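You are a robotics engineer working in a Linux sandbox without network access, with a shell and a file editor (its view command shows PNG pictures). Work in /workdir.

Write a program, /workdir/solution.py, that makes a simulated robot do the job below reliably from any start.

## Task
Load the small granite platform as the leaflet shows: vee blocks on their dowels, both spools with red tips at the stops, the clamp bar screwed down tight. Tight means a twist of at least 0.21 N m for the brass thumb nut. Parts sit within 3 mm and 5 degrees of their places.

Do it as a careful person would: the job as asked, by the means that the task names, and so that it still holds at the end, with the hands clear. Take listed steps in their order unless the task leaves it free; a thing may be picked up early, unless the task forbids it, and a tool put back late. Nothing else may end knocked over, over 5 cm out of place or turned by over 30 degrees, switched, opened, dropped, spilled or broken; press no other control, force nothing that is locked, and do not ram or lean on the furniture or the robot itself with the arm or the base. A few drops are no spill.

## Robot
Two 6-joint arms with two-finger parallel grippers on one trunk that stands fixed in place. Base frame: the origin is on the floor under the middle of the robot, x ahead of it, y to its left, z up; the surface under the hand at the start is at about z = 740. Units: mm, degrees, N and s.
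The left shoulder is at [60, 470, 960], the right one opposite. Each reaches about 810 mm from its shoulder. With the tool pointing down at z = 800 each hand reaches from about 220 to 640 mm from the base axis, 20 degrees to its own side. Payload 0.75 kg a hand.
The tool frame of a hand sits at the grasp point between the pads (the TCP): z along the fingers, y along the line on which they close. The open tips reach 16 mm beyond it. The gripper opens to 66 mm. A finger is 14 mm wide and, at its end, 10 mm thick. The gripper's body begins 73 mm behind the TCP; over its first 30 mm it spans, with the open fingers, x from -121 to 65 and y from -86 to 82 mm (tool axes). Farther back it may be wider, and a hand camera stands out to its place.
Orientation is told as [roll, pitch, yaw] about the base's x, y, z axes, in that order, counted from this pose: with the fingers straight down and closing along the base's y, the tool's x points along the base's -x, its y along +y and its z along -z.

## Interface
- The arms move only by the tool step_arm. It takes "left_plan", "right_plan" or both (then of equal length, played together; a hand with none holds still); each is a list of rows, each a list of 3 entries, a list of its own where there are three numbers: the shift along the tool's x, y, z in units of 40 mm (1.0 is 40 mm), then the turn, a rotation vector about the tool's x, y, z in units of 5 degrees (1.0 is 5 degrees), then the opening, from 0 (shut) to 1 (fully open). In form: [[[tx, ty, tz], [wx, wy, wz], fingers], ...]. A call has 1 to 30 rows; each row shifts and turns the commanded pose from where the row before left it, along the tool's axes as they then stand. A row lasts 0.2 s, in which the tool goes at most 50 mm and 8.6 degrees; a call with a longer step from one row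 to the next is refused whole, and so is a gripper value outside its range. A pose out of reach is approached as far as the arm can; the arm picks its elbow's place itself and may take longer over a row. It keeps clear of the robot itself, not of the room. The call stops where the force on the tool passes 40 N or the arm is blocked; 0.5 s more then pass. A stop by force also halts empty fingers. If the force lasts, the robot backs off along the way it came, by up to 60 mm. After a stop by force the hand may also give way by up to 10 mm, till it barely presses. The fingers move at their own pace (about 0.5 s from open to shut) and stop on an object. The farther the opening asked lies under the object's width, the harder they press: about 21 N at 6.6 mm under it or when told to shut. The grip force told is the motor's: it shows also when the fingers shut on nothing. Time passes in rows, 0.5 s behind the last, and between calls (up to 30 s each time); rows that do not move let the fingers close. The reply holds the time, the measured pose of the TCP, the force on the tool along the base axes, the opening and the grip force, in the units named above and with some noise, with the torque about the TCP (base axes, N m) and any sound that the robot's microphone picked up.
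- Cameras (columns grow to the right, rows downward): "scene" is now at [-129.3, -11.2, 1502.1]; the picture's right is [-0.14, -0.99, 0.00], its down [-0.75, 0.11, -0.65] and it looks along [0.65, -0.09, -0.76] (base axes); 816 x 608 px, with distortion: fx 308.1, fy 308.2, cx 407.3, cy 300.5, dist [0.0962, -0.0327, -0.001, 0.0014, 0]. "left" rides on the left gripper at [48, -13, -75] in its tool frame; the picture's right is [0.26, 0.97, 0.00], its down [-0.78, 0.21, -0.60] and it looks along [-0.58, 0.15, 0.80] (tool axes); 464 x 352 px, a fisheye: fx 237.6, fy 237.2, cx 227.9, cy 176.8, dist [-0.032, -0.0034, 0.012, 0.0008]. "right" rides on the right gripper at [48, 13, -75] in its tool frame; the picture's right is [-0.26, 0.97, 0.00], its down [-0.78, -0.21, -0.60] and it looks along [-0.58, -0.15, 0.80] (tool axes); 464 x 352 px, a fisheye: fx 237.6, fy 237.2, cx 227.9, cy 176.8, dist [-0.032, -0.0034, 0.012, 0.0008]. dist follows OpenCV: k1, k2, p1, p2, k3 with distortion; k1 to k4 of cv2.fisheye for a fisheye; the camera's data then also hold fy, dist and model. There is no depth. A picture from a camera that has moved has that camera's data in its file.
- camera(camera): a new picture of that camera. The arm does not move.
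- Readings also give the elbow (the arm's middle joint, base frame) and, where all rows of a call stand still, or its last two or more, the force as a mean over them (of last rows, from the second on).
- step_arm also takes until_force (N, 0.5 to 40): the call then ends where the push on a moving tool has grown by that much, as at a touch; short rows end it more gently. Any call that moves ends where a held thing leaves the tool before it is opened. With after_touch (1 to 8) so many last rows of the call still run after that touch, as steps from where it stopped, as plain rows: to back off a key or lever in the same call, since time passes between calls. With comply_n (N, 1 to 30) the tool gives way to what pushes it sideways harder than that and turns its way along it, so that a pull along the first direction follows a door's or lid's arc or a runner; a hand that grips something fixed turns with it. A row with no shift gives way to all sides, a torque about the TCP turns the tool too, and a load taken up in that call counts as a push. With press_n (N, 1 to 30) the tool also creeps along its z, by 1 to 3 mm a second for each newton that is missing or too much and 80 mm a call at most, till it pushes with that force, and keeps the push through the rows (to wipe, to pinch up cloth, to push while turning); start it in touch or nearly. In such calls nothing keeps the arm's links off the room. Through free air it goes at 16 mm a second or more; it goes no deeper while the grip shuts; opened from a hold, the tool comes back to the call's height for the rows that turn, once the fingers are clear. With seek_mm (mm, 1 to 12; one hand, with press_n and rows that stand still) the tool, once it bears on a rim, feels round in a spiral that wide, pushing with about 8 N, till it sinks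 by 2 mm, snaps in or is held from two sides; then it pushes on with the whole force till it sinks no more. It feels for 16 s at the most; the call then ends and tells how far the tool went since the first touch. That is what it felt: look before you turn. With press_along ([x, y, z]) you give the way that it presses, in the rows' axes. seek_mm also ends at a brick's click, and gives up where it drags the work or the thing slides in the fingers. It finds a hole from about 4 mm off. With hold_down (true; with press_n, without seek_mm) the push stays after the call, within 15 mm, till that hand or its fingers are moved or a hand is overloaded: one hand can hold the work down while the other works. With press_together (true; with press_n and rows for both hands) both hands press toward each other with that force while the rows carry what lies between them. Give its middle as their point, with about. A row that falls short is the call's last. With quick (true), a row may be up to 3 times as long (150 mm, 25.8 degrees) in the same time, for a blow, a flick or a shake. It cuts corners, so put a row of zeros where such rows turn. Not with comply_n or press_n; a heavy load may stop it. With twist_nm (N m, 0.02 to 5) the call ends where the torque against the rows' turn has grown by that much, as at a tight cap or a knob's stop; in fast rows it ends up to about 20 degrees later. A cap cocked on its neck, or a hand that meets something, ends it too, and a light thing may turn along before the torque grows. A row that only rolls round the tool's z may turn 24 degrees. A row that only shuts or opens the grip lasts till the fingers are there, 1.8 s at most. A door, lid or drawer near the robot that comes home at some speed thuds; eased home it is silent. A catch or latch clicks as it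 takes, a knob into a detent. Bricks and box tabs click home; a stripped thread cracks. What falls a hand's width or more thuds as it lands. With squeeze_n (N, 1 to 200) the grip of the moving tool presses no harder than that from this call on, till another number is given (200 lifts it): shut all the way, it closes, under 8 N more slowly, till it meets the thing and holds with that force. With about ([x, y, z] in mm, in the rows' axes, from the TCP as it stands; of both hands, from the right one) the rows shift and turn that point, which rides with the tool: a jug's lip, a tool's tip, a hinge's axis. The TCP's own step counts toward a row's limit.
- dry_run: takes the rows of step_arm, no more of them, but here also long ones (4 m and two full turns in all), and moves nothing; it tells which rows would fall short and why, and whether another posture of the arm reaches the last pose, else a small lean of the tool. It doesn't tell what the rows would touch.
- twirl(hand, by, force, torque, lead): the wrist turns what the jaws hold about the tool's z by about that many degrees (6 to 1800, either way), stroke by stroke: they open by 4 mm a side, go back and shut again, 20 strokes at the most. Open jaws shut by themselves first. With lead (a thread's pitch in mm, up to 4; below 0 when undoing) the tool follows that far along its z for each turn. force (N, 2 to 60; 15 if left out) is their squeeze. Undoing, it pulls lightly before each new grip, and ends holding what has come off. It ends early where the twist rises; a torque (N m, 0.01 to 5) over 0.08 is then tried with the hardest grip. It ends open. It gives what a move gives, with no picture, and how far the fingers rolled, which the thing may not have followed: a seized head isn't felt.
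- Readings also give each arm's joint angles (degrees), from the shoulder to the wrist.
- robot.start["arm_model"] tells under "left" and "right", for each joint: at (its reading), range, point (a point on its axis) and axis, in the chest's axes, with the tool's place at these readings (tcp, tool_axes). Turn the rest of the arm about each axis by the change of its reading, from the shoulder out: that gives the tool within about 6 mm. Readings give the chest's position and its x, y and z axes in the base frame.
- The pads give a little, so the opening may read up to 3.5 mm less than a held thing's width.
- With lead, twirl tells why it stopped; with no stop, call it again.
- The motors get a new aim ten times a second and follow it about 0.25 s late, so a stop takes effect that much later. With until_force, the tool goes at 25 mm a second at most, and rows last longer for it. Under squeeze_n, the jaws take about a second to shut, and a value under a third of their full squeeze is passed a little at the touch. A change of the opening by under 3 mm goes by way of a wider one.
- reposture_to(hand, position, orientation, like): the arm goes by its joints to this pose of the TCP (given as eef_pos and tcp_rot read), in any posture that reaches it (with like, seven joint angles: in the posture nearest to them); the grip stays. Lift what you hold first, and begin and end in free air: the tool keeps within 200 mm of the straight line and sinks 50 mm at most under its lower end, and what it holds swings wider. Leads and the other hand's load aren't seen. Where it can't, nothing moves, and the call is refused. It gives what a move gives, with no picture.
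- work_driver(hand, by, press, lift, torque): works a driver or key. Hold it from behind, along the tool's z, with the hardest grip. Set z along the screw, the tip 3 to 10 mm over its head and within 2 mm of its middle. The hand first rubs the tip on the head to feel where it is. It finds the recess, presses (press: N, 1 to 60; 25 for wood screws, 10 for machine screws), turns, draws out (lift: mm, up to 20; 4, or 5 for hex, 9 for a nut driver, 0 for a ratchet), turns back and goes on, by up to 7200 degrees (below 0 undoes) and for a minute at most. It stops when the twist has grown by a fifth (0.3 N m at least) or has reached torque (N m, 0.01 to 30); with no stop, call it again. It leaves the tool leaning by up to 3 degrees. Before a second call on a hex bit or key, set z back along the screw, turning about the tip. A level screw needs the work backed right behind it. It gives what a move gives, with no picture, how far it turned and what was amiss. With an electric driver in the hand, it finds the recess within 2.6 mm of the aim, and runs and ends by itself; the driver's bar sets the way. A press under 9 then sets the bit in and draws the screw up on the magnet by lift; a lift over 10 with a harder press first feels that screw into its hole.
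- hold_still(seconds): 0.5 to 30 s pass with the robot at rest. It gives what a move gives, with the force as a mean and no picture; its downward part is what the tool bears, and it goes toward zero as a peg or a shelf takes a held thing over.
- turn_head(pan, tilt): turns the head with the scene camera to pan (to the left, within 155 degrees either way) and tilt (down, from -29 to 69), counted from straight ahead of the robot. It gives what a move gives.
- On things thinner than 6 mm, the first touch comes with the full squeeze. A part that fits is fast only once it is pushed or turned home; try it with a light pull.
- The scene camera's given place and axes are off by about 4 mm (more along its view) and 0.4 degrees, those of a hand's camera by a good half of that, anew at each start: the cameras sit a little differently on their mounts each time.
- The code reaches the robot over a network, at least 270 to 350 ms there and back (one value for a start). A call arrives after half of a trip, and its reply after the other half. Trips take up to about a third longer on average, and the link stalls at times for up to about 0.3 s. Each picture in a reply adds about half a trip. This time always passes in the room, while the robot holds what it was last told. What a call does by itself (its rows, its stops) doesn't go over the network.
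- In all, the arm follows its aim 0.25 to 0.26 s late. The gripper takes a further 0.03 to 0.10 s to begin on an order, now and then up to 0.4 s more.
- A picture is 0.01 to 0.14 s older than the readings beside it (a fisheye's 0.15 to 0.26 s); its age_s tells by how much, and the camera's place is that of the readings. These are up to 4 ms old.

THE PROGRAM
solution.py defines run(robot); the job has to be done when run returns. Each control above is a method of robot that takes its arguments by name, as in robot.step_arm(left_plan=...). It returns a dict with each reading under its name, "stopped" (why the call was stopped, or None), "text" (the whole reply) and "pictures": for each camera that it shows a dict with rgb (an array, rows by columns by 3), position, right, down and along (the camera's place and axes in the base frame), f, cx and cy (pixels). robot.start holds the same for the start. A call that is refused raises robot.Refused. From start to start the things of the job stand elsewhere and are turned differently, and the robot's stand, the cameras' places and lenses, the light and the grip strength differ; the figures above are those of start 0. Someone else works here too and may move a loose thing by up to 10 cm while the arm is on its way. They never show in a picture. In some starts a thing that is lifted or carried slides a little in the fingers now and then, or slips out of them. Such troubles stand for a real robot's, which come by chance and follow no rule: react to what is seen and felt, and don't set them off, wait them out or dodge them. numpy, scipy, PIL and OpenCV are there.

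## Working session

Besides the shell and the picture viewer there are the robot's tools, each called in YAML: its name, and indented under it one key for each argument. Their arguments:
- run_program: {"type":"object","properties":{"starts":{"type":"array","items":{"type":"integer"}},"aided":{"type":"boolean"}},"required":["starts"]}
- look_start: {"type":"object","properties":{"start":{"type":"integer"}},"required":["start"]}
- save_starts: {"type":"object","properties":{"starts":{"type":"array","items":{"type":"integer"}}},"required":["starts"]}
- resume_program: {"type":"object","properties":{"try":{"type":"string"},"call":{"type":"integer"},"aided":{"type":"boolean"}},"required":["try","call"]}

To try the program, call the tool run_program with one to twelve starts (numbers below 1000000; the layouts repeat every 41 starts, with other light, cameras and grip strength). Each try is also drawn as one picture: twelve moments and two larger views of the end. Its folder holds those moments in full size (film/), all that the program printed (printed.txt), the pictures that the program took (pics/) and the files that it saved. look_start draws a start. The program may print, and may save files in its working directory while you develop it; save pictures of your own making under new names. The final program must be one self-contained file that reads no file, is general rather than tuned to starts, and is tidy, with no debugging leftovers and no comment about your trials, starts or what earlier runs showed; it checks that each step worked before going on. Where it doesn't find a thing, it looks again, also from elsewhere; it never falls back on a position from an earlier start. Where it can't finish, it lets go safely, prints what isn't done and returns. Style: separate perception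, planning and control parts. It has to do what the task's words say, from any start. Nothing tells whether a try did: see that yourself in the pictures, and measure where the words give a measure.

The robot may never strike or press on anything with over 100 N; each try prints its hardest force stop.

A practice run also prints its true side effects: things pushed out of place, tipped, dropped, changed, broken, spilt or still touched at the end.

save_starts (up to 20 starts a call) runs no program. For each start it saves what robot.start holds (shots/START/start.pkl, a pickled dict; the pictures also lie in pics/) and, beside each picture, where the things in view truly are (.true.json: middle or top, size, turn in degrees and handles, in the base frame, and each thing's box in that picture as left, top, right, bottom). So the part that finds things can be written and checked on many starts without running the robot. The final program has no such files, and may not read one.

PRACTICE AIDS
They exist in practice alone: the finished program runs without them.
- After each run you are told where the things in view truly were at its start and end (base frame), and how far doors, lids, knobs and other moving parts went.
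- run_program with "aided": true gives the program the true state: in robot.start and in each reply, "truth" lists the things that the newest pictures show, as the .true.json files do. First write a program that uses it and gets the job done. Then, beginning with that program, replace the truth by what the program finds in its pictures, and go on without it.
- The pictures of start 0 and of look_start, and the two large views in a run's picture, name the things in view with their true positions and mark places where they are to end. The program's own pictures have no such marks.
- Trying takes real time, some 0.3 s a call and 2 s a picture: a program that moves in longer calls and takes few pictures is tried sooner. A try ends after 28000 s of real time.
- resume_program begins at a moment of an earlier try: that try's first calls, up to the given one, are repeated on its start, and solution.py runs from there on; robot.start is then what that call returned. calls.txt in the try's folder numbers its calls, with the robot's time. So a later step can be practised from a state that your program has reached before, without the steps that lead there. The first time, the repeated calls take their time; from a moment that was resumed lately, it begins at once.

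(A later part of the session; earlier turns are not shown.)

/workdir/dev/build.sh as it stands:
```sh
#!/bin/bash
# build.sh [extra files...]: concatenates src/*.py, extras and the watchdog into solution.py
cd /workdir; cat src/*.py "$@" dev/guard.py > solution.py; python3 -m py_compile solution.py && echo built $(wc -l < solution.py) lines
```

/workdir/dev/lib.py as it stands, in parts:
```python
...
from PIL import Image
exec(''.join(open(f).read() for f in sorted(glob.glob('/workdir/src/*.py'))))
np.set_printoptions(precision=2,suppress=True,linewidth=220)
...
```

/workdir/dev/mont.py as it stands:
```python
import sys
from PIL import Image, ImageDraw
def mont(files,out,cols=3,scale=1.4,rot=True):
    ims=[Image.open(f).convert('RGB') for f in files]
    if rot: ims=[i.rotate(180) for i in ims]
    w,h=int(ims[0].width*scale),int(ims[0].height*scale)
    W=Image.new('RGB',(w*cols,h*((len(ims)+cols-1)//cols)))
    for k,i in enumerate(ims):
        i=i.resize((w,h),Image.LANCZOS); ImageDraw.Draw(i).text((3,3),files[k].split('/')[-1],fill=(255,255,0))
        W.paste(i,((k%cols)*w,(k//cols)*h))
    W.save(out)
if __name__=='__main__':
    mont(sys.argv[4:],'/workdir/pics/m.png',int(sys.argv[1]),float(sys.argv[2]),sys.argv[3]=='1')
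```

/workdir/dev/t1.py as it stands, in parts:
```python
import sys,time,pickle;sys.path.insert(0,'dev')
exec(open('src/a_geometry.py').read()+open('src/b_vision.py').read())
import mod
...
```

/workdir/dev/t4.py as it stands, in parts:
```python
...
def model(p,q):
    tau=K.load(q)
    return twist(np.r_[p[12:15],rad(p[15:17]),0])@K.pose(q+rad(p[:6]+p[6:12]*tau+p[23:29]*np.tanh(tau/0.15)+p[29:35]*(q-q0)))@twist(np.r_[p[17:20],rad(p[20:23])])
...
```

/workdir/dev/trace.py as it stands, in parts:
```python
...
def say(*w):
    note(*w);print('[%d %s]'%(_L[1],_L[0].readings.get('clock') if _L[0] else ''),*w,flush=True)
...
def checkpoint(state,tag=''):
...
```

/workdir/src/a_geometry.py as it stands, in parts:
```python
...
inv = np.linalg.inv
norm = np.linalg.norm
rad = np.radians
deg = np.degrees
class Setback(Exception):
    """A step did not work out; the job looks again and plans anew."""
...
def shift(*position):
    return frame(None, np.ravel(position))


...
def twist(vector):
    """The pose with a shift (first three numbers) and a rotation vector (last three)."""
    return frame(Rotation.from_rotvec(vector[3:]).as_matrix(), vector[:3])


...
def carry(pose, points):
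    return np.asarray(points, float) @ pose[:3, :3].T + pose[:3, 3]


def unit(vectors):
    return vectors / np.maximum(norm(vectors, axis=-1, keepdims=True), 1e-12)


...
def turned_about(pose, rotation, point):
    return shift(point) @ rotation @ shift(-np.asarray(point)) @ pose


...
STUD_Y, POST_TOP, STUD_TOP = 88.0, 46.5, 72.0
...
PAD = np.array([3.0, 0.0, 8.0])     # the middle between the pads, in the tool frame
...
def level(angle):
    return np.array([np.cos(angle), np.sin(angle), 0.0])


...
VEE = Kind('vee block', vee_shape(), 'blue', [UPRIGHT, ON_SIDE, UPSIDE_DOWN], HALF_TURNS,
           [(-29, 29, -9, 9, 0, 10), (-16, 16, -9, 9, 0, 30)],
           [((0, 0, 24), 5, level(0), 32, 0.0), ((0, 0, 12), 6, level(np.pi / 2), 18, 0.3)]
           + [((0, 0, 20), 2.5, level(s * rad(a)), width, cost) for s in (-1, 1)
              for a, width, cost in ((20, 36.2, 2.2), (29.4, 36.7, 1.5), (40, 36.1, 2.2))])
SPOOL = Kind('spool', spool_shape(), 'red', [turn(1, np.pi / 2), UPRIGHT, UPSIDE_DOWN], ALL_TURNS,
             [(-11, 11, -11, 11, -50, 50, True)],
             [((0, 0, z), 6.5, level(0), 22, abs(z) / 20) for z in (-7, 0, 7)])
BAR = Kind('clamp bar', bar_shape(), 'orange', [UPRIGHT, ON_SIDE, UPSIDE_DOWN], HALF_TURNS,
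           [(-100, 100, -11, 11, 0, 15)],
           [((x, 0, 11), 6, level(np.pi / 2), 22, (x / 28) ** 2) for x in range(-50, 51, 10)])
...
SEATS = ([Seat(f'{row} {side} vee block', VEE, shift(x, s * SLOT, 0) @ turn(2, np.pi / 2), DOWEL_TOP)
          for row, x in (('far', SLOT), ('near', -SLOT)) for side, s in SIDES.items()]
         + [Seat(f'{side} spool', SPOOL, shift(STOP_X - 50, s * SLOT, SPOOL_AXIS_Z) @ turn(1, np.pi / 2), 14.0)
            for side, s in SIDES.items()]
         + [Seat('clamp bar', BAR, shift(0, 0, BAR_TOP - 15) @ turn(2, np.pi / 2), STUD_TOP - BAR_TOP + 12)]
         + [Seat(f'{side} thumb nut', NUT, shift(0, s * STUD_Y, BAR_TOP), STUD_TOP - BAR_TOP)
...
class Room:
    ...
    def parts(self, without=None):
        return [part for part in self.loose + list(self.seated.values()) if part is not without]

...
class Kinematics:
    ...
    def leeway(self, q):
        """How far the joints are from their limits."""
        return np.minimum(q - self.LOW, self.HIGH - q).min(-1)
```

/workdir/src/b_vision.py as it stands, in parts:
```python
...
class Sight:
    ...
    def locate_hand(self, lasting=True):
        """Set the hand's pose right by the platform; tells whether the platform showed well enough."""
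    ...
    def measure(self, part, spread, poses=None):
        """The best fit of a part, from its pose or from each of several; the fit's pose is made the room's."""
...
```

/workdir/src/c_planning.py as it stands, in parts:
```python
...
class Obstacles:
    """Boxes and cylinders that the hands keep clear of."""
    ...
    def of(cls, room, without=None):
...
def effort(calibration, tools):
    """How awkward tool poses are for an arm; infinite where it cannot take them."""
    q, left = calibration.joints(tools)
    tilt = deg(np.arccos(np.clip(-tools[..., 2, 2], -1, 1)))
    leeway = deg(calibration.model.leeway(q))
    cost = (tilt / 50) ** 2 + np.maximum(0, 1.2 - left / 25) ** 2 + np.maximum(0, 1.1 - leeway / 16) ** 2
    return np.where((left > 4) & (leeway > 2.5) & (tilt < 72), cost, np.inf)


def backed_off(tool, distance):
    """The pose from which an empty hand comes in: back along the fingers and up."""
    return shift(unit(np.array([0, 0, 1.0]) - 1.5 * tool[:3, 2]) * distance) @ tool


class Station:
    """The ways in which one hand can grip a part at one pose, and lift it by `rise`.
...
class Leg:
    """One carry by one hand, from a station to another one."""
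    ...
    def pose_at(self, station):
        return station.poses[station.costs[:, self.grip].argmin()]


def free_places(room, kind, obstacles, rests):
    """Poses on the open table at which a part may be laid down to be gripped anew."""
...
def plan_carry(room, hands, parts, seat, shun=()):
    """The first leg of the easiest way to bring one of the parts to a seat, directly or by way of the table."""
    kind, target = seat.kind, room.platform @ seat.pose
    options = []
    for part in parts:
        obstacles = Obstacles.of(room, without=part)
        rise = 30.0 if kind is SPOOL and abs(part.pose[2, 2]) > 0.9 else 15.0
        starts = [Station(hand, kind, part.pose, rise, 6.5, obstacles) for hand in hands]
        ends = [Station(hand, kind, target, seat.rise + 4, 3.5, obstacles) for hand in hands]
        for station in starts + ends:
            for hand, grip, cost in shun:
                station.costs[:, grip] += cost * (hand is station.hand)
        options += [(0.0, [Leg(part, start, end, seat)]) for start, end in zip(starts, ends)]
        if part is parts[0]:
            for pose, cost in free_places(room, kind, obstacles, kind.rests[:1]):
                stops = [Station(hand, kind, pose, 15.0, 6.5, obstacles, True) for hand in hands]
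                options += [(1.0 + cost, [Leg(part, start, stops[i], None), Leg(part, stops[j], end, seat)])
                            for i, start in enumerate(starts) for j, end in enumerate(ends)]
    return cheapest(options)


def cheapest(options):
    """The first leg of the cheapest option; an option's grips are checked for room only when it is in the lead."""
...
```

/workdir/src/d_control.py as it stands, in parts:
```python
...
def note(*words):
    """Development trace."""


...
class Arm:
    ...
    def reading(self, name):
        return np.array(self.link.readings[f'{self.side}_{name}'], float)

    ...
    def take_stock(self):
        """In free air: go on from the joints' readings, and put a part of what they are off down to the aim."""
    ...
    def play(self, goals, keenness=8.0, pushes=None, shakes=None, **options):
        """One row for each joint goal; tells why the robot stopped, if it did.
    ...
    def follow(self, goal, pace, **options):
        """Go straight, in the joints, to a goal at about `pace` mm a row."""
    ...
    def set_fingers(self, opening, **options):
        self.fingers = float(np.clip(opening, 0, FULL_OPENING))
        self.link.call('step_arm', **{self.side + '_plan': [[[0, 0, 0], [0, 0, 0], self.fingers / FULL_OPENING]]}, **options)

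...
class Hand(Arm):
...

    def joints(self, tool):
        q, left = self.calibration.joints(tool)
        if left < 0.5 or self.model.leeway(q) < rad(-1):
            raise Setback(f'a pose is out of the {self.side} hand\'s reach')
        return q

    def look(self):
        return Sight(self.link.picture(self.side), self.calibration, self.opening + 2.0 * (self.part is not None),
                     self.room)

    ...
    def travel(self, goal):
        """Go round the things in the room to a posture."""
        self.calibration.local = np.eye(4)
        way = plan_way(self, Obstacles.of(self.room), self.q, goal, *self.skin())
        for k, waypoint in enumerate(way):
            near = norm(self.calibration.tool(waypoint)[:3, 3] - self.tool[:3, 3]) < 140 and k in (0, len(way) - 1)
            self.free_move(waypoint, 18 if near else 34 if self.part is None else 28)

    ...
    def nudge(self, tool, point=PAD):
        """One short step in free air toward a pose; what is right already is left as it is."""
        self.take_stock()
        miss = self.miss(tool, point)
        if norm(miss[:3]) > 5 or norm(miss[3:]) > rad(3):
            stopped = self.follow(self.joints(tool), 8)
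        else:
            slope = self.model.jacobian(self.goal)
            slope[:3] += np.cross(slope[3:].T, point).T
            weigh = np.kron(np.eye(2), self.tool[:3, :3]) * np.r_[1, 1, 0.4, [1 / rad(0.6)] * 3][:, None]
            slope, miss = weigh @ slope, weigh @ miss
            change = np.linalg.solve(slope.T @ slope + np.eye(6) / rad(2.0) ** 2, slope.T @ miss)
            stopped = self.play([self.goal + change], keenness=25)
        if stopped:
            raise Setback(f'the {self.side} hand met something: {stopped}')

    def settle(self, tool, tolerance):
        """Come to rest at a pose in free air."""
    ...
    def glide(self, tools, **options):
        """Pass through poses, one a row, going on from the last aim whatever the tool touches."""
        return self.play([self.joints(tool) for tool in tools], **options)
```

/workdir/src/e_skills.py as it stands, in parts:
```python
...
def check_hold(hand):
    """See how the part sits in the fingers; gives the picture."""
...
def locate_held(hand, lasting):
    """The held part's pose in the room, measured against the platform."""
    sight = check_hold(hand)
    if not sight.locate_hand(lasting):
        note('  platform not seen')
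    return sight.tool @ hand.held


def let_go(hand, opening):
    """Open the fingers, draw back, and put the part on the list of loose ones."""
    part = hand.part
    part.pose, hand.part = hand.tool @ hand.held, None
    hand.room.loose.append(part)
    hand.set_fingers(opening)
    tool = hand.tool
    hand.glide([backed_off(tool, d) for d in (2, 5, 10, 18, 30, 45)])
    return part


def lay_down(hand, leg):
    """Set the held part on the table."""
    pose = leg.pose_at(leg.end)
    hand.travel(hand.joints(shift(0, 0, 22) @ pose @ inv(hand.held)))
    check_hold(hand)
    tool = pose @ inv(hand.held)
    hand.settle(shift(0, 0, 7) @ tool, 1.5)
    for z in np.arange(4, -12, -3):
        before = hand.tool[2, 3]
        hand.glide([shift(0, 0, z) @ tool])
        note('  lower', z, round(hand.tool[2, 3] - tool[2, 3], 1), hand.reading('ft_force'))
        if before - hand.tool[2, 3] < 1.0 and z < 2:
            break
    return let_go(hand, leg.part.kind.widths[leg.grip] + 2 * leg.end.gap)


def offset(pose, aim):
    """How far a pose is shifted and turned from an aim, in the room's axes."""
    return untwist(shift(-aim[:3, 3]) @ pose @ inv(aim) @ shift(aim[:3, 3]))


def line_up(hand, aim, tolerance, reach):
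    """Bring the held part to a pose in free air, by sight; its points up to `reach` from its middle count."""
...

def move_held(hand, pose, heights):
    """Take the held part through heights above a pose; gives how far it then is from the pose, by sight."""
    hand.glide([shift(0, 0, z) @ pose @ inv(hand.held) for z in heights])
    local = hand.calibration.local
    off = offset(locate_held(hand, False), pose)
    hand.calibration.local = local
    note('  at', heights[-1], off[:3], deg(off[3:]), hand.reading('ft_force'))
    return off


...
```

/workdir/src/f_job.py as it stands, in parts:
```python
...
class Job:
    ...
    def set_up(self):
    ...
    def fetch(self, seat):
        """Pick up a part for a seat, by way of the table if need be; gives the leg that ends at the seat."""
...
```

```bash
cd /workdir; cat > dev/lg.sh <<'EOF'
#!/bin/bash
# lg.sh run from to : compact log
awk -v a=$2 -v b=$3 '{n=substr($1,2)+0} /^\[/ && n>=a && n<=b' /workdir/runs/$1/log.txt | sed 's/step_arm //; s/  */ /g; s/\[ /[/g; s/T \[[^]]*\] o/o/; s/^\[\([0-9]*\) [0-9.]*\]/\1/' | cut -c1-${4:-150}
EOF
chmod +x dev/lg.sh; grep " S " runs/015_start18/printed.txt | cut -c1-120; dev/lg.sh 015_start1 20 28;  dev/lg.sh 015_start0 53 66; python3 dev/mont.py 3 1.3 1 $(ls runs/015_start1/*.jpg | tail -2) $(ls runs/015_start18/*.jpg | tail -1)
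```

```text
[48 99.0] S 0 from [-2.   1.1 17.6] to [ 2.7 -1.7 13.8] [-0.1 -0.4  0.2] [0.9 0.5 5.7]
[62 118.4] S 1 from [-0.7 -0.4 18.2] to [-0.2  0.   6.4] [0.8 0.9 0.1] [-12.   13.3  -3.1]
[76 137.1] S 2 from [ 0.8  0.  20.6] to [-0.6  0.4  3.5] [0.5 0.6 0. ] [1.8 0.2 1.5]
[82 149.2] S 3 from [-0.1  0.6 19.1] to [-0.4  0.1 -0.2] [ 0.1  1.3 -0.3] [-5.   4.7 -1.8]
[91 163.4] S 0 from [-1.2  0.6 17.8] to [-0.5  0.3  5.7] [ 0.6  0.7 -0. ] [-0.6  2.3  0.1]
[105 181.8] S 1 from [-1.5  0.1 17.9] to [-0.4  0.   8.8] [0.3 0.8 0.2] [-11.4  12.6  -1.2]
[119 200.1] S 2 from [-0.1  0.5 18.5] to [ 0.5 -1.5 13.8] [ 0.   0.2 -0. ] [-2.4  4.2  8.1]
[127 216.2] S 3 from [-0.9 -0.3 18.4] to [-0.5  0.   3.1] [-0.4  3.7  0.1] [-6.2  6.1 -3.1]
[134 230.2] S 0 from [-0.6  0.4 18.9] to [ 1.  -0.2 13.3] [-0.3 -0.2  0.4] [-3.9  5.1  6.5]
[142 243.2] S 1 from [-0.4  1.1 18. ] to [-0.5 -0.   7.1] [0.5 0.5 0.1] [-11.3  10.6  -1.3]
[150 256.1] S 2 from [-0.5  0.6 18. ] to [-0.5  0.4  3.3] [ 0.6  0.5 -0. ] [-3.5  5.7 -2.6]
[156 270.4] S 3 from [ 0.4  0.8 22.2] to [-0.1  0.4 -0. ] [-0.1 -1.6 -0. ] [-3.2  2.4 -0.9]
[171 294.1] S 0 from [-0.4 -0.4 18.6] to [ 0.6 -2.2 13.6] [ 0.  -0.1 -0.1] [-6.2  6.2  3. ]
[183 310.7] S 1 from [-0.9  1.2 17. ] to [-0.5  0.3  7.6] [ 0.5  0.7 -0. ] [-10.7  11.1  -1.1]
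[191 323.4] S 2 from [-0.1  0.1 19.8] to [-0.5  0.4  3.2] [0.6 0.4 0. ] [-2.8  4.9 -1.4]
[197 338.6] S 3 from [-0.1  0.3 19.8] to [-3.   1.4 -0.9] [1.4 4.2 1.1] [-5.1  4.2 -3.1]
20 . left 13 [649.9 363.7 859.2] F [-12.3 2.8 0.2] o 66.1 0.0 
21 inspect 0.94 116 [-1.8 -0.3 0. ] [-0. -0. 1. 738.]
21 leg far left vee block left 4 315 True 5.3
21 stock [-1.4 -1.4 -1.8] [0.1 0.1 -0.1] [-0.1 0.4 -1.2 -0.1 0.8 -0.2]
22 . left 21 [657.9 401.8 811.3] F [11.1 0.6 -4.3] o 66.1 0.0 
23 . left 1 [658.1 402.8 811.9] F [1.1 -0.7 -3.1] o 49.0 0.1 
24 pick vee block 20 share 0.91 158 [-1. -0.4 0.1] [0.2 -0.2 0.6] [0.2 0.2 0.2]
24 stock [1.6 2. -0. ] [-0.3 0.2 0.3] [0.1 0.2 -0.3 0.3 -0.2 0.2]
25 . left 4 [664. 389.1 788.8] F [-10.2 0. 3. ] o 49.0 0.0 
26 pick vee block 0 share 0.87 181 [0. 0.2 0.4] [0.6 -0.2 0.3] [0.1 0.1 0.1]
26 stock [1. 0.5 2.1] [-0. 0. 0.1] [-0.1 0.4 -0.4 0. -0.1 0. ]
27 . left 3 [669.1 381.8 772.9] F [-9.9 -0.2 2.1] o 49.0 0.1 
28 . left 3 [670.2 381.2 773.2] F [-4.1 -0.6 1.1] o 17.3 29.7 
28 gripped 17.3 of 36.1 29.7
53 held 31.5 moved [-1.4 -0. -1.9] [0.1 0. 0.2] F [0.7 2.8 -5.3]
53 far right vee block right 0 350 [494.8 -36.9 808. ]
53 stock [0.7 1.2 2.6] [-0.1 0.2 -0. ] [0.1 0.1 0.3 -0.2 -0.3 0.1]
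54 . right 8 [252.7 56.7 913.8] F [-0.4 0.8 -5.2] o 31.5 20.7 
54 stock [0.4 -0.2 1.7] [-0. 0.1 -0.2] [0. 0.2 0. -0.1 -0.1 -0.2]
55 . right 23 [515.6 -83.6 916.5] F [-11.3 -10. -3.9] o 31.5 21.2 
55 stock [1.1 1.2 0. ] [0.1 0.3 -0.3] [0.1 0.4 -0.7 0.1 0.6 -0.2]
56 . right 3 [530.7 -71.3 875.2] F [-12.3 -10.2 -3.7] o 31.5 20.8 
57 held 31.5 moved [-0.1 -0.1 0.1] [0.1 0.2 0. ] F [-12.3 -10.2 -3.7]
57 CHECKPOINT over
57 stock [-0.5 1.2 0.1] [-0.3 0.1 0.2] [-0. 0.3 -0.7 0.3 0.2 0.1]
58 . right 2 [530.1 -72.4 858. ] F [4.1 3.5 0.9] o 31.5 20.7 
59 held 31.5 moved [0. 0. 0.1] [-0. -0.2 -0. ] F [4.1 3.5 0.9]
59 line up [-1.4 -1. -5.3] [-0.2 0.1 0. ]
59 stock [1.8 -1. 4.2] [0.2 0.4 0. ] [-0.1 0.2 0.5 0.1 -0.3 0. ]
60 . right 1 [530.2 -71.1 862.2] F [0.9 1.4 -5.1] o 31.5 20.3 
61 held 31.5 moved [0. 0. -0.1] [0. 0. -0.] F [0.9 1.4 -5.1]
61 line up [-1.2 0.2 -0.9] [0.2 0.1 0.1]
61 stock [0.6 0.8 0.3] [-0.1 0.2 -0.1] [0. 0.2 -0.4 0.2 0.2 -0.1]
62 . right 1 [531.8 -71.8 866.2] F [9. 9.8 -3.6] o 31.5 21.0 
63 held 31.5 moved [-0. -0. -0.] [-0.1 0.1 -0. ] F [9. 9.8 -3.6]
63 line up [0.6 -0.3 2.8] [0.3 -0.3 -0.2]
63 stock [-1.5 0. -2.8] [-0.1 -0.4 0.2] [-0. -0.3 0.1 -0.2 -0.1 0.2]
64 . right 3 [531.7 -71.4 854.6] F [6.1 5.1 1.7] o 31.5 20.9 
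65 . right 16 [530.3 -71.5 846. ] F [6.2 6.9 4.3] o 31.5 20.6 
66 held 31.5 moved [-0.5 -0. 0.4] [-0.7 -3.8 0. ] F [6.2 6.9 4.3]
66 S 0 from [1.1 -0.1 22.3] to [0.8 -0.3 1.9] [0.4 -3.2 -0.1] [6.2 6.9 4.3]
```

View /workdir/pics/m.png

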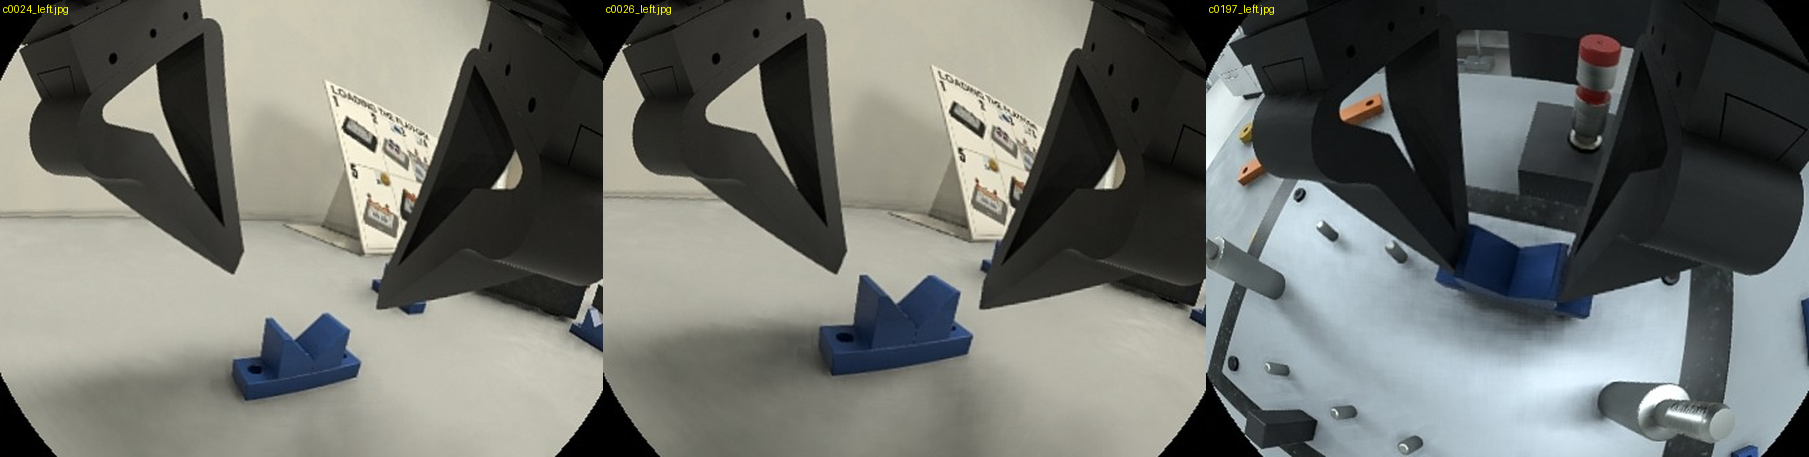

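```bash
cd /workdir; cat > dev/ed.py <<'EOF'
def sub(f,a,b):
    f='/workdir/src/'+f;s=open(f).read();assert a in s,(f,a);open(f,'w').write(s.replace(a,b))
def cut(f,a,b,new):
    """replace from marker a up to (not including) marker b (None: the end)"""
    f='/workdir/src/'+f;s=open(f).read();i=s.index(a);j=len(s) if b is None else s.index(b,i+1);open(f,'w').write(s[:i]+new+s[j:])
G,V,P,C,S,J='a_geometry.py','b_vision.py','c_planning.py','d_control.py','e_skills.py','f_job.py'
EOF
python3 - <<'EOF'
exec(open('/workdir/dev/ed.py').read())
sub(G,"((0, 0, 20), 2.5, level","((0, 0, 23.5), 2.5, level")
sub(P,"np.maximum(0, 1.2 - left / 25) ** 2","np.maximum(0, 2.5 - left / 13) ** 2")
sub(P,"        if part is parts[0]:\n            for pose, cost in free_places(room, kind, obstacles, kind.rests[:1]):\n                stops = [Station(hand, kind, pose, 15.0, 6.5, obstacles, True) for hand in hands]\n                options += [(1.0 + cost, [Leg(part, start, stops[i], None), Leg(part, stops[j], end, seat)])\n                            for i, start in enumerate(starts) for j, end in enumerate(ends)]\n    return cheapest(options)",
"""        routes.append((part, starts, ends))
    direct = cheapest(options)
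    if direct is not None and direct.total < 2.5:
        return direct
    obstacles = Obstacles.of(room, without=parts[0] if len(parts) == 1 else None)
    for pose, cost in free_places(room, kind, obstacles, kind.rests[:1]):
        stops = [Station(hand, kind, pose, 15.0, 6.5, obstacles, True) for hand in hands]
        options += [(1.0 + cost, [Leg(part, start, stops[i], None), Leg(part, stops[j], end, seat)])
                    for part, starts, ends in routes for i, start in enumerate(starts) for j, end in enumerate(ends)]
    return cheapest(options)""")
sub(P,"    options = []\n    for part in parts:","    options, routes = [], []\n    for part in parts:")
cut(C,"    def joints(self, tool):","    def look(",'''    def joints(self, tool, point=PAD):
        """The readings for a pose; at the end of its reach the tool leans outward a little, about a point."""
        pivot = carry(tool, point)
        axis = unit(np.cross(tool[:3, 2], pivot - self.model.shoulder))
        for lean in rad(np.arange(0, 6.1, 0.5)):
            q, left = self.calibration.joints(turned_about(tool, twist(np.r_[0, 0, 0, axis * lean]), pivot))
            if left > 3 and self.model.leeway(q) > rad(-1):
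                return q
        raise Setback(f'a pose is out of the {self.side} hand\\'s reach')

''')
sub(C,"self.follow(self.joints(tool), 8)","self.follow(self.joints(tool, point), 8)")
cut(S,"def move_held(",None,'''def seen_off(hand, pose):
    """How far the held part is from a pose, by sight, while it may be touching something."""
    local = hand.calibration.local
    off = offset(locate_held(hand, False), pose)
    hand.calibration.local = local
    note('  seen', off[:3], deg(off[3:]), hand.reading('ft_force'))
    return off


DOWN = np.array([0, 0, -1.0])
NUDGES = [(0, 0)] * 3 + [(1, 0), (-1, 0), (0, 1), (0, -1), (0, 0)]


def wiggle(hand, tool, radius, force):
    """Two turns round a pose, pushing down lightly."""
    angles = np.arange(16) * np.pi / 4
    hand.glide([shift(level(a) * radius * min(1, 0.4 + a / 6)) @ tool for a in angles], keenness=25,
               pushes=[DOWN * force * min(1, (k + 1) / 3) for k in range(len(angles))])


def thread_on(hand, pose, rise, reach):
    """Work the held part's holes over pins that end `rise` above its seat; gives the tool's pose at the seat."""
    for x, y in NUDGES:
        aim = shift(x, y, 0) @ pose
        line_up(hand, shift(0, 0, rise + 5) @ aim, 1.3, reach)
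        hand.take_stock()
        tool = aim @ inv(hand.held)
        hand.glide([shift(0, 0, rise + z) @ tool for z in (3, 1, -1)])
        for radius in (1.3, 2.0):
            wiggle(hand, shift(0, 0, rise - 1.5) @ tool, radius, 4)
            off = seen_off(hand, pose)
            if off[2] + reach * norm(off[3:5]) < rise - 3 and norm(off[:2]) < 2.5:
                return tool
            if norm(off[:2]) > 2:
                break
        hand.glide([shift(0, 0, z) @ tool for z in np.linspace(min(off[2], rise) + 2, rise + 7, 4)])
    raise Setback(f'the {hand.part.kind.name} does not go on')


def bring_over(hand, pose, height):
    """Carry the held part to a height above a pose on the platform."""
    hand.travel(hand.joints(shift(0, 0, height) @ pose @ inv(hand.held)))
    locate_held(hand, True)


def seat_on_pins(hand, leg):
    """Set a vee block on its dowels or the bar on its studs."""
    kind, pose, rise = leg.seat.kind, leg.pose_at(leg.end), leg.seat.rise
    bring_over(hand, pose, rise + 18)
    tool = thread_on(hand, pose, rise, 22 if kind is VEE else STUD_Y)
    for height in np.arange(rise - 12, 0, -10):
        wiggle(hand, shift(0, 0, height) @ tool, 0.6, 3)
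    hand.glide([shift(0, 0, z) @ tool for z in (1, 0, 0)], pushes=[DOWN * force for force in (3, 2, 1)])
    seen_off(hand, pose)
    return let_go(hand, kind.widths[leg.grip] + 2 * leg.end.gap)


def seat_spool(hand, leg):
    """Lay a spool in its vee blocks and slide it up to the stop."""
    pose, ahead = leg.pose_at(leg.end), hand.room.platform[:3, 0]
    short = shift(-4 * ahead) @ pose
    bring_over(hand, short, leg.seat.rise + 15)
    line_up(hand, shift(0, 0, 7) @ short, 1.8, 50)
    hand.take_stock()
    tool = pose @ inv(hand.held)
    hand.glide([shift(-4 * ahead) @ shift(0, 0, z) @ tool for z in (5, 3, 1.5, 0.5, 0)])
    seen_off(hand, pose)
    for force in (2, 4, 7):
        hand.glide([shift(x * ahead) @ tool for x in (-2, -1, 0, 1, 1)],
                   pushes=[(ahead * force + DOWN * 0.5) * share for share in (0, 0.3, 0.6, 1, 1)])
        if seen_off(hand, pose)[:3] @ ahead > -0.5:
            break
    return let_go(hand, SPOOL.widths[leg.grip] + 2 * leg.end.gap)
''')
cut(S,"def let_go(","def offset(",'''def let_go(hand, opening):
    """Open the fingers, draw back, and put the part on the list of loose ones."""
    part, tool = hand.part, hand.tool
    part.pose, hand.part = tool @ hand.held, None
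    hand.room.loose.append(part)
    hand.play([hand.q], shakes=[0])
    hand.set_fingers(opening)
    hand.glide([backed_off(tool, d) for d in (2, 5, 10, 18, 30, 45)])
    return part


def lay_down(hand, leg):
    """Set the held part on the table."""
    pose = leg.pose_at(leg.end)
    hand.travel(hand.joints(shift(0, 0, 22) @ pose @ inv(hand.held)))
    check_hold(hand)
    tool = pose @ inv(hand.held)
    hand.settle(shift(0, 0, 8) @ tool, 2.0)
    hand.take_stock()
    for z in np.arange(2, -14, -3):
        hand.glide([shift(0, 0, z + 1.5) @ tool, shift(0, 0, z) @ tool])
        note('  lower', z, round(hand.tool[2, 3] - tool[2, 3], 1), hand.reading('ft_force'))
        if hand.tool[2, 3] - tool[2, 3] > z + 3.5:
            break
    return let_go(hand, leg.part.kind.widths[leg.grip] + 2 * leg.end.gap)


''')
EOF
cat > dev/x7.py <<'EOF'

import os
LIMIT=900
def verify(job,hand,part,seat,pose):
    s=hand.look();s.locate_hand();part.pose=pose;f=s.measure(part,[2,2,4,3,3,3]);o=offset(f.pose,pose)
    say('placed',seat.name,hand.side,round(f.share,2),f.count,o[:3],deg(o[3:]))
    job.room.loose.remove(part);job.room.seated[seat]=part;checkpoint(job,seat.name)
def run(robot):
    job=Job(robot);job.set_up();checkpoint(job,'set up');px,py,_=job.room.platform[:3,3];say(os.getcwd(),px,py)
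    seats=[SEATS[k] for k in ((0,2,4) if py<-10 else (6,))]
    for seat in seats:
        leg=job.fetch(seat);hand=leg.hand;pose=leg.pose_at(leg.end);checkpoint((job,leg),'fetched')
        part=(seat_spool if seat.kind is SPOOL else seat_on_pins)(hand,leg)
        verify(job,hand,part,seat,pose)
    if seats[-1].kind is BAR:
        seat=SEATS[8];leg=job.fetch(seat);hand=leg.hand;pose=leg.pose_at(leg.end)
        bring_over(hand,pose,seat.rise+18);checkpoint((job,leg),'nut over')
        line_up(hand,shift(0,0,seat.rise+5)@pose,1.0,15);hand.take_stock();tool=pose@inv(hand.held)
        say('tool',tool[:3,2]);hand.glide([shift(0,0,seat.rise+z)@tool for z in (3,1,-1)])
        wiggle(hand,shift(0,0,seat.rise-1.5)@tool,1.0,4);o=seen_off(hand,pose);say(o[:3],deg(o[3:]));checkpoint((job,leg),'nut on')
EOF
dev/build.sh dev/trace.py dev/x7.py; cat dev/t8.py | head -40; timeout 300 python3 dev/t8.py 1 8 9 2>&1 | cut -c1-150
```

```text
built 1726 lines
exec(open('dev/lib.py').read())
NAMES={'blue vee block':VEE,'red-tipped spool':SPOOL,'orange clamp bar':BAR,'brass thumb nut':NUT}
class H:
    def __init__(s,side):
        s.side=side;m=Kinematics(side);M=inv(frame(np.array([[.26*SIDES[side],.97,0],[-.78,.21*SIDES[side],-.6],[-.58,.15*SIDES[side],.8]]).T,[48,-13*SIDES[side],-75]))
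        s.calibration=Calibration(m,M,M);s.home=m.solve(tool_pose([330,250*SIDES[side],1000]))[0]
def room_of(s):
    st=pickle.load(open(f'shots/{s}/start.pkl','rb'));sc=Picture(st['pictures']['scene'])
    W=find_platform(sc);room=Room(W,find_leaflet(sc,W))
    for x in json.load(open(f'shots/{s}/pics/000_scene.true.json'))['things']:
        k=NAMES.get(x['name'])
        if k: room.loose.append(Part(k,shift(*x['centre'][:2],803 if k is SPOOL else 740)@turn(2,rad(x['yaw']))))
        if 'pallet' in x['name']: room.pallet=shift(*x['centre'][:2],740)@turn(2,rad(x['yaw']))
    return room
def tilt(T): return int(deg(np.arccos(-T[2,2])))
if __name__=='__main__':
  hands=[H('left'),H('right')]
  for s in map(int,sys.argv[1:]):
    room=room_of(s);print('start',s,room.platform[:2,3].round())
    for seat in SEATS:
        parts=[p for p in room.loose if p.kind is seat.kind]
        for n in range(3):
            t=time.time();leg=plan_carry(room,hands,parts,seat)
            if leg is None: print('   ',seat.name,'NO PLAN');part=parts[0];break
            part=leg.part;parts=[part];g=seat.kind.grips[leg.grip];A=leg.pose_at(leg.start)@g;B=leg.pose_at(leg.end)@g;c=leg.hand.calibration
            t1=time.time();pts,mg=hand_skin(leg.hand.side,seat.kind.widths[leg.grip]);ps=carry(inv(g),part_skin(seat.kind))
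            try: way=len(plan_way(leg.hand,Obstacles.of(room,part),c.joints(shift(0,0,leg.start.rise)@A)[0],c.joints(shift(0,0,leg.end.rise)@B)[0],np.r_[pts,ps],np.r_[mg,np.full(len(ps),2)]))
            except Setback: way='NO WAY'
            print('   ',seat.name,leg.hand.side,'pinch',leg.grip//72,'ang',leg.grip%72*5,'tilt',tilt(A),tilt(B),'left',int(c.joints(A)[1]),int(c.joints(B)[1]),'cam up' if B[2,0]>.2 else '','cost %.1f'%leg.total,'SEAT' if leg.seat else leg.pose_at(leg.end)[:2,3].round(),'way',way,'%.1f %.1f'%(t1-t,time.time()-t1))
            part.pose=leg.pose_at(leg.end)
            if leg.seat:break
        part.pose=room.platform@seat.pose;room.loose.remove(part);room.seated[seat]=part
start 1 [594. -38.]
    far left vee block left pinch 4 ang 310 tilt 50 50 left 76 26  cost 5.5 SEAT way 3 1.5 0.1
    far right vee block left pinch 0 ang 30 tilt 29 29 left 170 40 cam up cost 6.2 [ 359. -128.] way 3 1.4 0.2
    far right vee block right pinch 7 ang 325 tilt 35 35 left 203 27  cost 3.5 SEAT way 3 1.3 0.2
    near left vee block left pinch 3 ang 325 tilt 35 35 left 134 35  cost 2.5 SEAT way 3 1.4 0.3
    near right vee block left pinch 1 ang 330 tilt 30 30 left 28 35  cost 4.4 [ 359. -128.] way 3 1.4 0.2
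    near right vee block right pinch 0 ang 25 tilt 25 25 left 222 37 cam up cost 0.6 SEAT way 2 0.0 0.1
    left spool left pinch 1 ang 45 tilt 45 45 left 117 269  cost 5.6 [449. 262.] way 3 2.8 0.1
    left spool left pinch 0 ang 120 tilt 29 41 left 65 36 cam up cost 2.6 SEAT way 3 1.3 0.2
    right spool right pinch 1 ang 305 tilt 55 35 left 113 342 cam up cost 4.5 [ 389. -308.] way 3 1.2 0.1
    right spool right pinch 0 ang 115 tilt 24 28 left 147 44 cam up cost 1.0 SEAT way 3 0.1 0.2
    clamp bar right pinch 2 ang 305 tilt 55 55 left 217 23  cost 4.5 SEAT way 4 2.0 0.6
    left thumb nut left pinch 0 ang 320 tilt 40 40 left 32 41  cost 2.5 SEAT way 3 1.9 0.3
    right thumb nut right pinch 0 ang 25 tilt 25 25 left 262 41 cam up cost 0.5 SEAT way 3 0.0 0.1
start 8 [547. -44.]
    far left vee block left pinch 4 ang 320 tilt 40 40 left 139 30  cost 3.8 SEAT way 3 1.5 0.2
    far right vee block left pinch 1 ang 340 tilt 19 19 left 221 38  cost 4.8 [ 312. -104.] way 3 1.8 0.2
    far right vee block right pinch 0 ang 30 tilt 29 30 left 204 33 cam up cost 1.9 SEAT way 3 0.1 0.2
    near left vee block left pinch 0 ang 325 tilt 35 35 left 145 24  cost 1.7 SEAT way 3 0.1 0.4
    near right vee block left pinch 0 ang 335 tilt 24 24 left 95 28  cost 3.4 [ 312. -104.] way 3 1.6 0.2
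    near right vee block right pinch 0 ang 20 tilt 19 20 left 181 62 cam up cost 0.3 SEAT way 2 0.1 0.1
    left spool left pinch 1 ang 50 tilt 50 40 left 178 327  cost 4.2 [372. 256.] way 3 1.3 0.1
    left spool left pinch 1 ang 125 tilt 35 37 left 117 37 cam up cost 1.2 SEAT way 3 0.1 0.1
    right spool right pinch 1 ang 45 tilt 45 45 left 128 267  cost 3.8 [ 522. -404.] way 3 0.8 0.1
    right spool right pinch 1 ang 110 tilt 19 20 left 68 33 cam up cost 0.3 SEAT way 3 0.0 0.1
    clamp bar right pinch 6 ang 35 tilt 35 35 left 268 33 cam up cost 1.2 SEAT way 3 0.0 0.3
    left thumb nut right pinch 0 ang 315 tilt 45 45 left 164 40  cost 1.6 SEAT way 3 0.0 0.2
    right thumb nut right pinch 0 ang 10 tilt 10 10 left 169 35  cost 0.1 SEAT way 3 0.0 0.1
start 9 [596.  52.]
    far left vee block left pinch 4 ang 325 tilt 35 35 left 236 33  cost 3.2 SEAT way 3 1.3 0.2
    far right vee block left pinch 3 ang 310 tilt 50 50 left 298 30  cost 4.4 SEAT way 3 1.3 0.5
    near left vee block left pinch 0 ang 20 tilt 19 20 left 166 32 cam up cost 0.3 SEAT way 3 0.0 0.2
    near right vee block left pinch 3 ang 330 tilt 30 30 left 127 27  cost 2.6 SEAT way 3 1.5 0.2
    left spool left pinch 1 ang 305 tilt 55 35 left 213 147 cam up cost 4.0 [391. 412.] way 3 1.0 0.2
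    left spool left pinch 1 ang 125 tilt 35 35 left 384 40 cam up cost 1.2 SEAT way 3 0.2 0.3
    right spool left pinch 1 ang 50 tilt 50 40 left 203 304  cost 5.2 [451. 322.] way 3 1.7 0.1
    right spool left pinch 1 ang 115 tilt 24 38 left 100 28 cam up cost 2.1 SEAT way 3 0.4 0.2
    clamp bar right pinch 5 ang 0 tilt 0 0 left 163 129  cost 5.6 [361. -98.] way 3 1.6 0.1
    clamp bar left pinch 3 ang 305 tilt 55 55 left 128 22  cost 4.0 SEAT way 2 1.7 0.1
    left thumb nut left pinch 0 ang 340 tilt 19 20 left 42 33  cost 0.5 SEAT way 3 0.0 0.1
    right thumb nut right pinch 0 ang 320 tilt 40 40 left 115 42  cost 1.3 SEAT way 3 0.0 0.1
```

```bash
cd /workdir; ls; ls dev src runs; wc -l src/*.py; cat dev/x7.py; cat dev/build.sh; cat dev/guard.py
```

```text
__pycache__
dev
pics
runs
shots
solution.py
src
start0
dev:
ba.py
ba0.pkl
ba1.pkl
ba2.pkl
ba2.py
base.py
build.sh
camlib.py
e1.py
e2.py
e3.py
e4.py
ed.py
eng.py
fing.py
grip.py
guard.py
kin.py
lg.sh
lib.py
mod.py
mont.py
obs.pkl
platdist.py
t1.py
t10.py
t11.py
t12.py
t13.py
t2.py
t3.py
t4.py
t5.py
t6.py
t7.py
t8.py
t9.py
trace.py
x1.py
x2.py
x3.py
x4.py
x5.py
x6.py
x7.py
zoom.py

runs:
002_start1
003_start0
004_start0
005_start0
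006_start0
007_start18
008_start18
008_start6
009_start18
010_start18
011_start0
011_start18
011_start2
011_start3
011_start6
011_start7
012_start0
012_start17
012_start18
013_start0
013_start1
013_start17
013_start18
013_start2
014_start18
015_start0
015_start1
015_start18

src:
a_geometry.py
b_vision.py
c_planning.py
d_control.py
e_skills.py
f_job.py
  373 src/a_geometry.py
  512 src/b_vision.py
  272 src/c_planning.py
  214 src/d_control.py
  202 src/e_skills.py
   68 src/f_job.py
 1641 total

import os
LIMIT=900
def verify(job,hand,part,seat,pose):
    s=hand.look();s.locate_hand();part.pose=pose;f=s.measure(part,[2,2,4,3,3,3]);o=offset(f.pose,pose)
    say('placed',seat.name,hand.side,round(f.share,2),f.count,o[:3],deg(o[3:]))
    job.room.loose.remove(part);job.room.seated[seat]=part;checkpoint(job,seat.name)
def run(robot):
    job=Job(robot);job.set_up();checkpoint(job,'set up');px,py,_=job.room.platform[:3,3];say(os.getcwd(),px,py)
    seats=[SEATS[k] for k in ((0,2,4) if py<-10 else (6,))]
    for seat in seats:
        leg=job.fetch(seat);hand=leg.hand;pose=leg.pose_at(leg.end);checkpoint((job,leg),'fetched')
        part=(seat_spool if seat.kind is SPOOL else seat_on_pins)(hand,leg)
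        verify(job,hand,part,seat,pose)
    if seats[-1].kind is BAR:
        seat=SEATS[8];leg=job.fetch(seat);hand=leg.hand;pose=leg.pose_at(leg.end)
        bring_over(hand,pose,seat.rise+18);checkpoint((job,leg),'nut over')
        line_up(hand,shift(0,0,seat.rise+5)@pose,1.0,15);hand.take_stock();tool=pose@inv(hand.held)
        say('tool',tool[:3,2]);hand.glide([shift(0,0,seat.rise+z)@tool for z in (3,1,-1)])
        wiggle(hand,shift(0,0,seat.rise-1.5)@tool,1.0,4);o=seen_off(hand,pose);say(o[:3],deg(o[3:]));checkpoint((job,leg),'nut on')
#!/bin/bash
# build.sh [extra files...]: concatenates src/*.py, extras and the watchdog into solution.py
cd /workdir; cat src/*.py "$@" dev/guard.py > solution.py; python3 -m py_compile solution.py && echo built $(wc -l < solution.py) lines


import os as _os, sys as _sys, threading as _threading, time as _time, traceback as _traceback
_plain_run = run


def run(robot):
    def _bite():
        print('WATCHDOG', flush=True)
        for f in _sys._current_frames().values():
            print(''.join(_traceback.format_stack(f)[-6:]), flush=True)
        _os._exit(3)
    dog = _threading.Timer(globals().get('LIMIT', 900), _bite)
    dog.daemon = True
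    dog.start()
    t0 = _time.time()
    try:
        _plain_run(robot)
    finally:
        dog.cancel()
        print('real', round(_time.time() - t0), 'cpu', round(_time.process_time()), flush=True)
```

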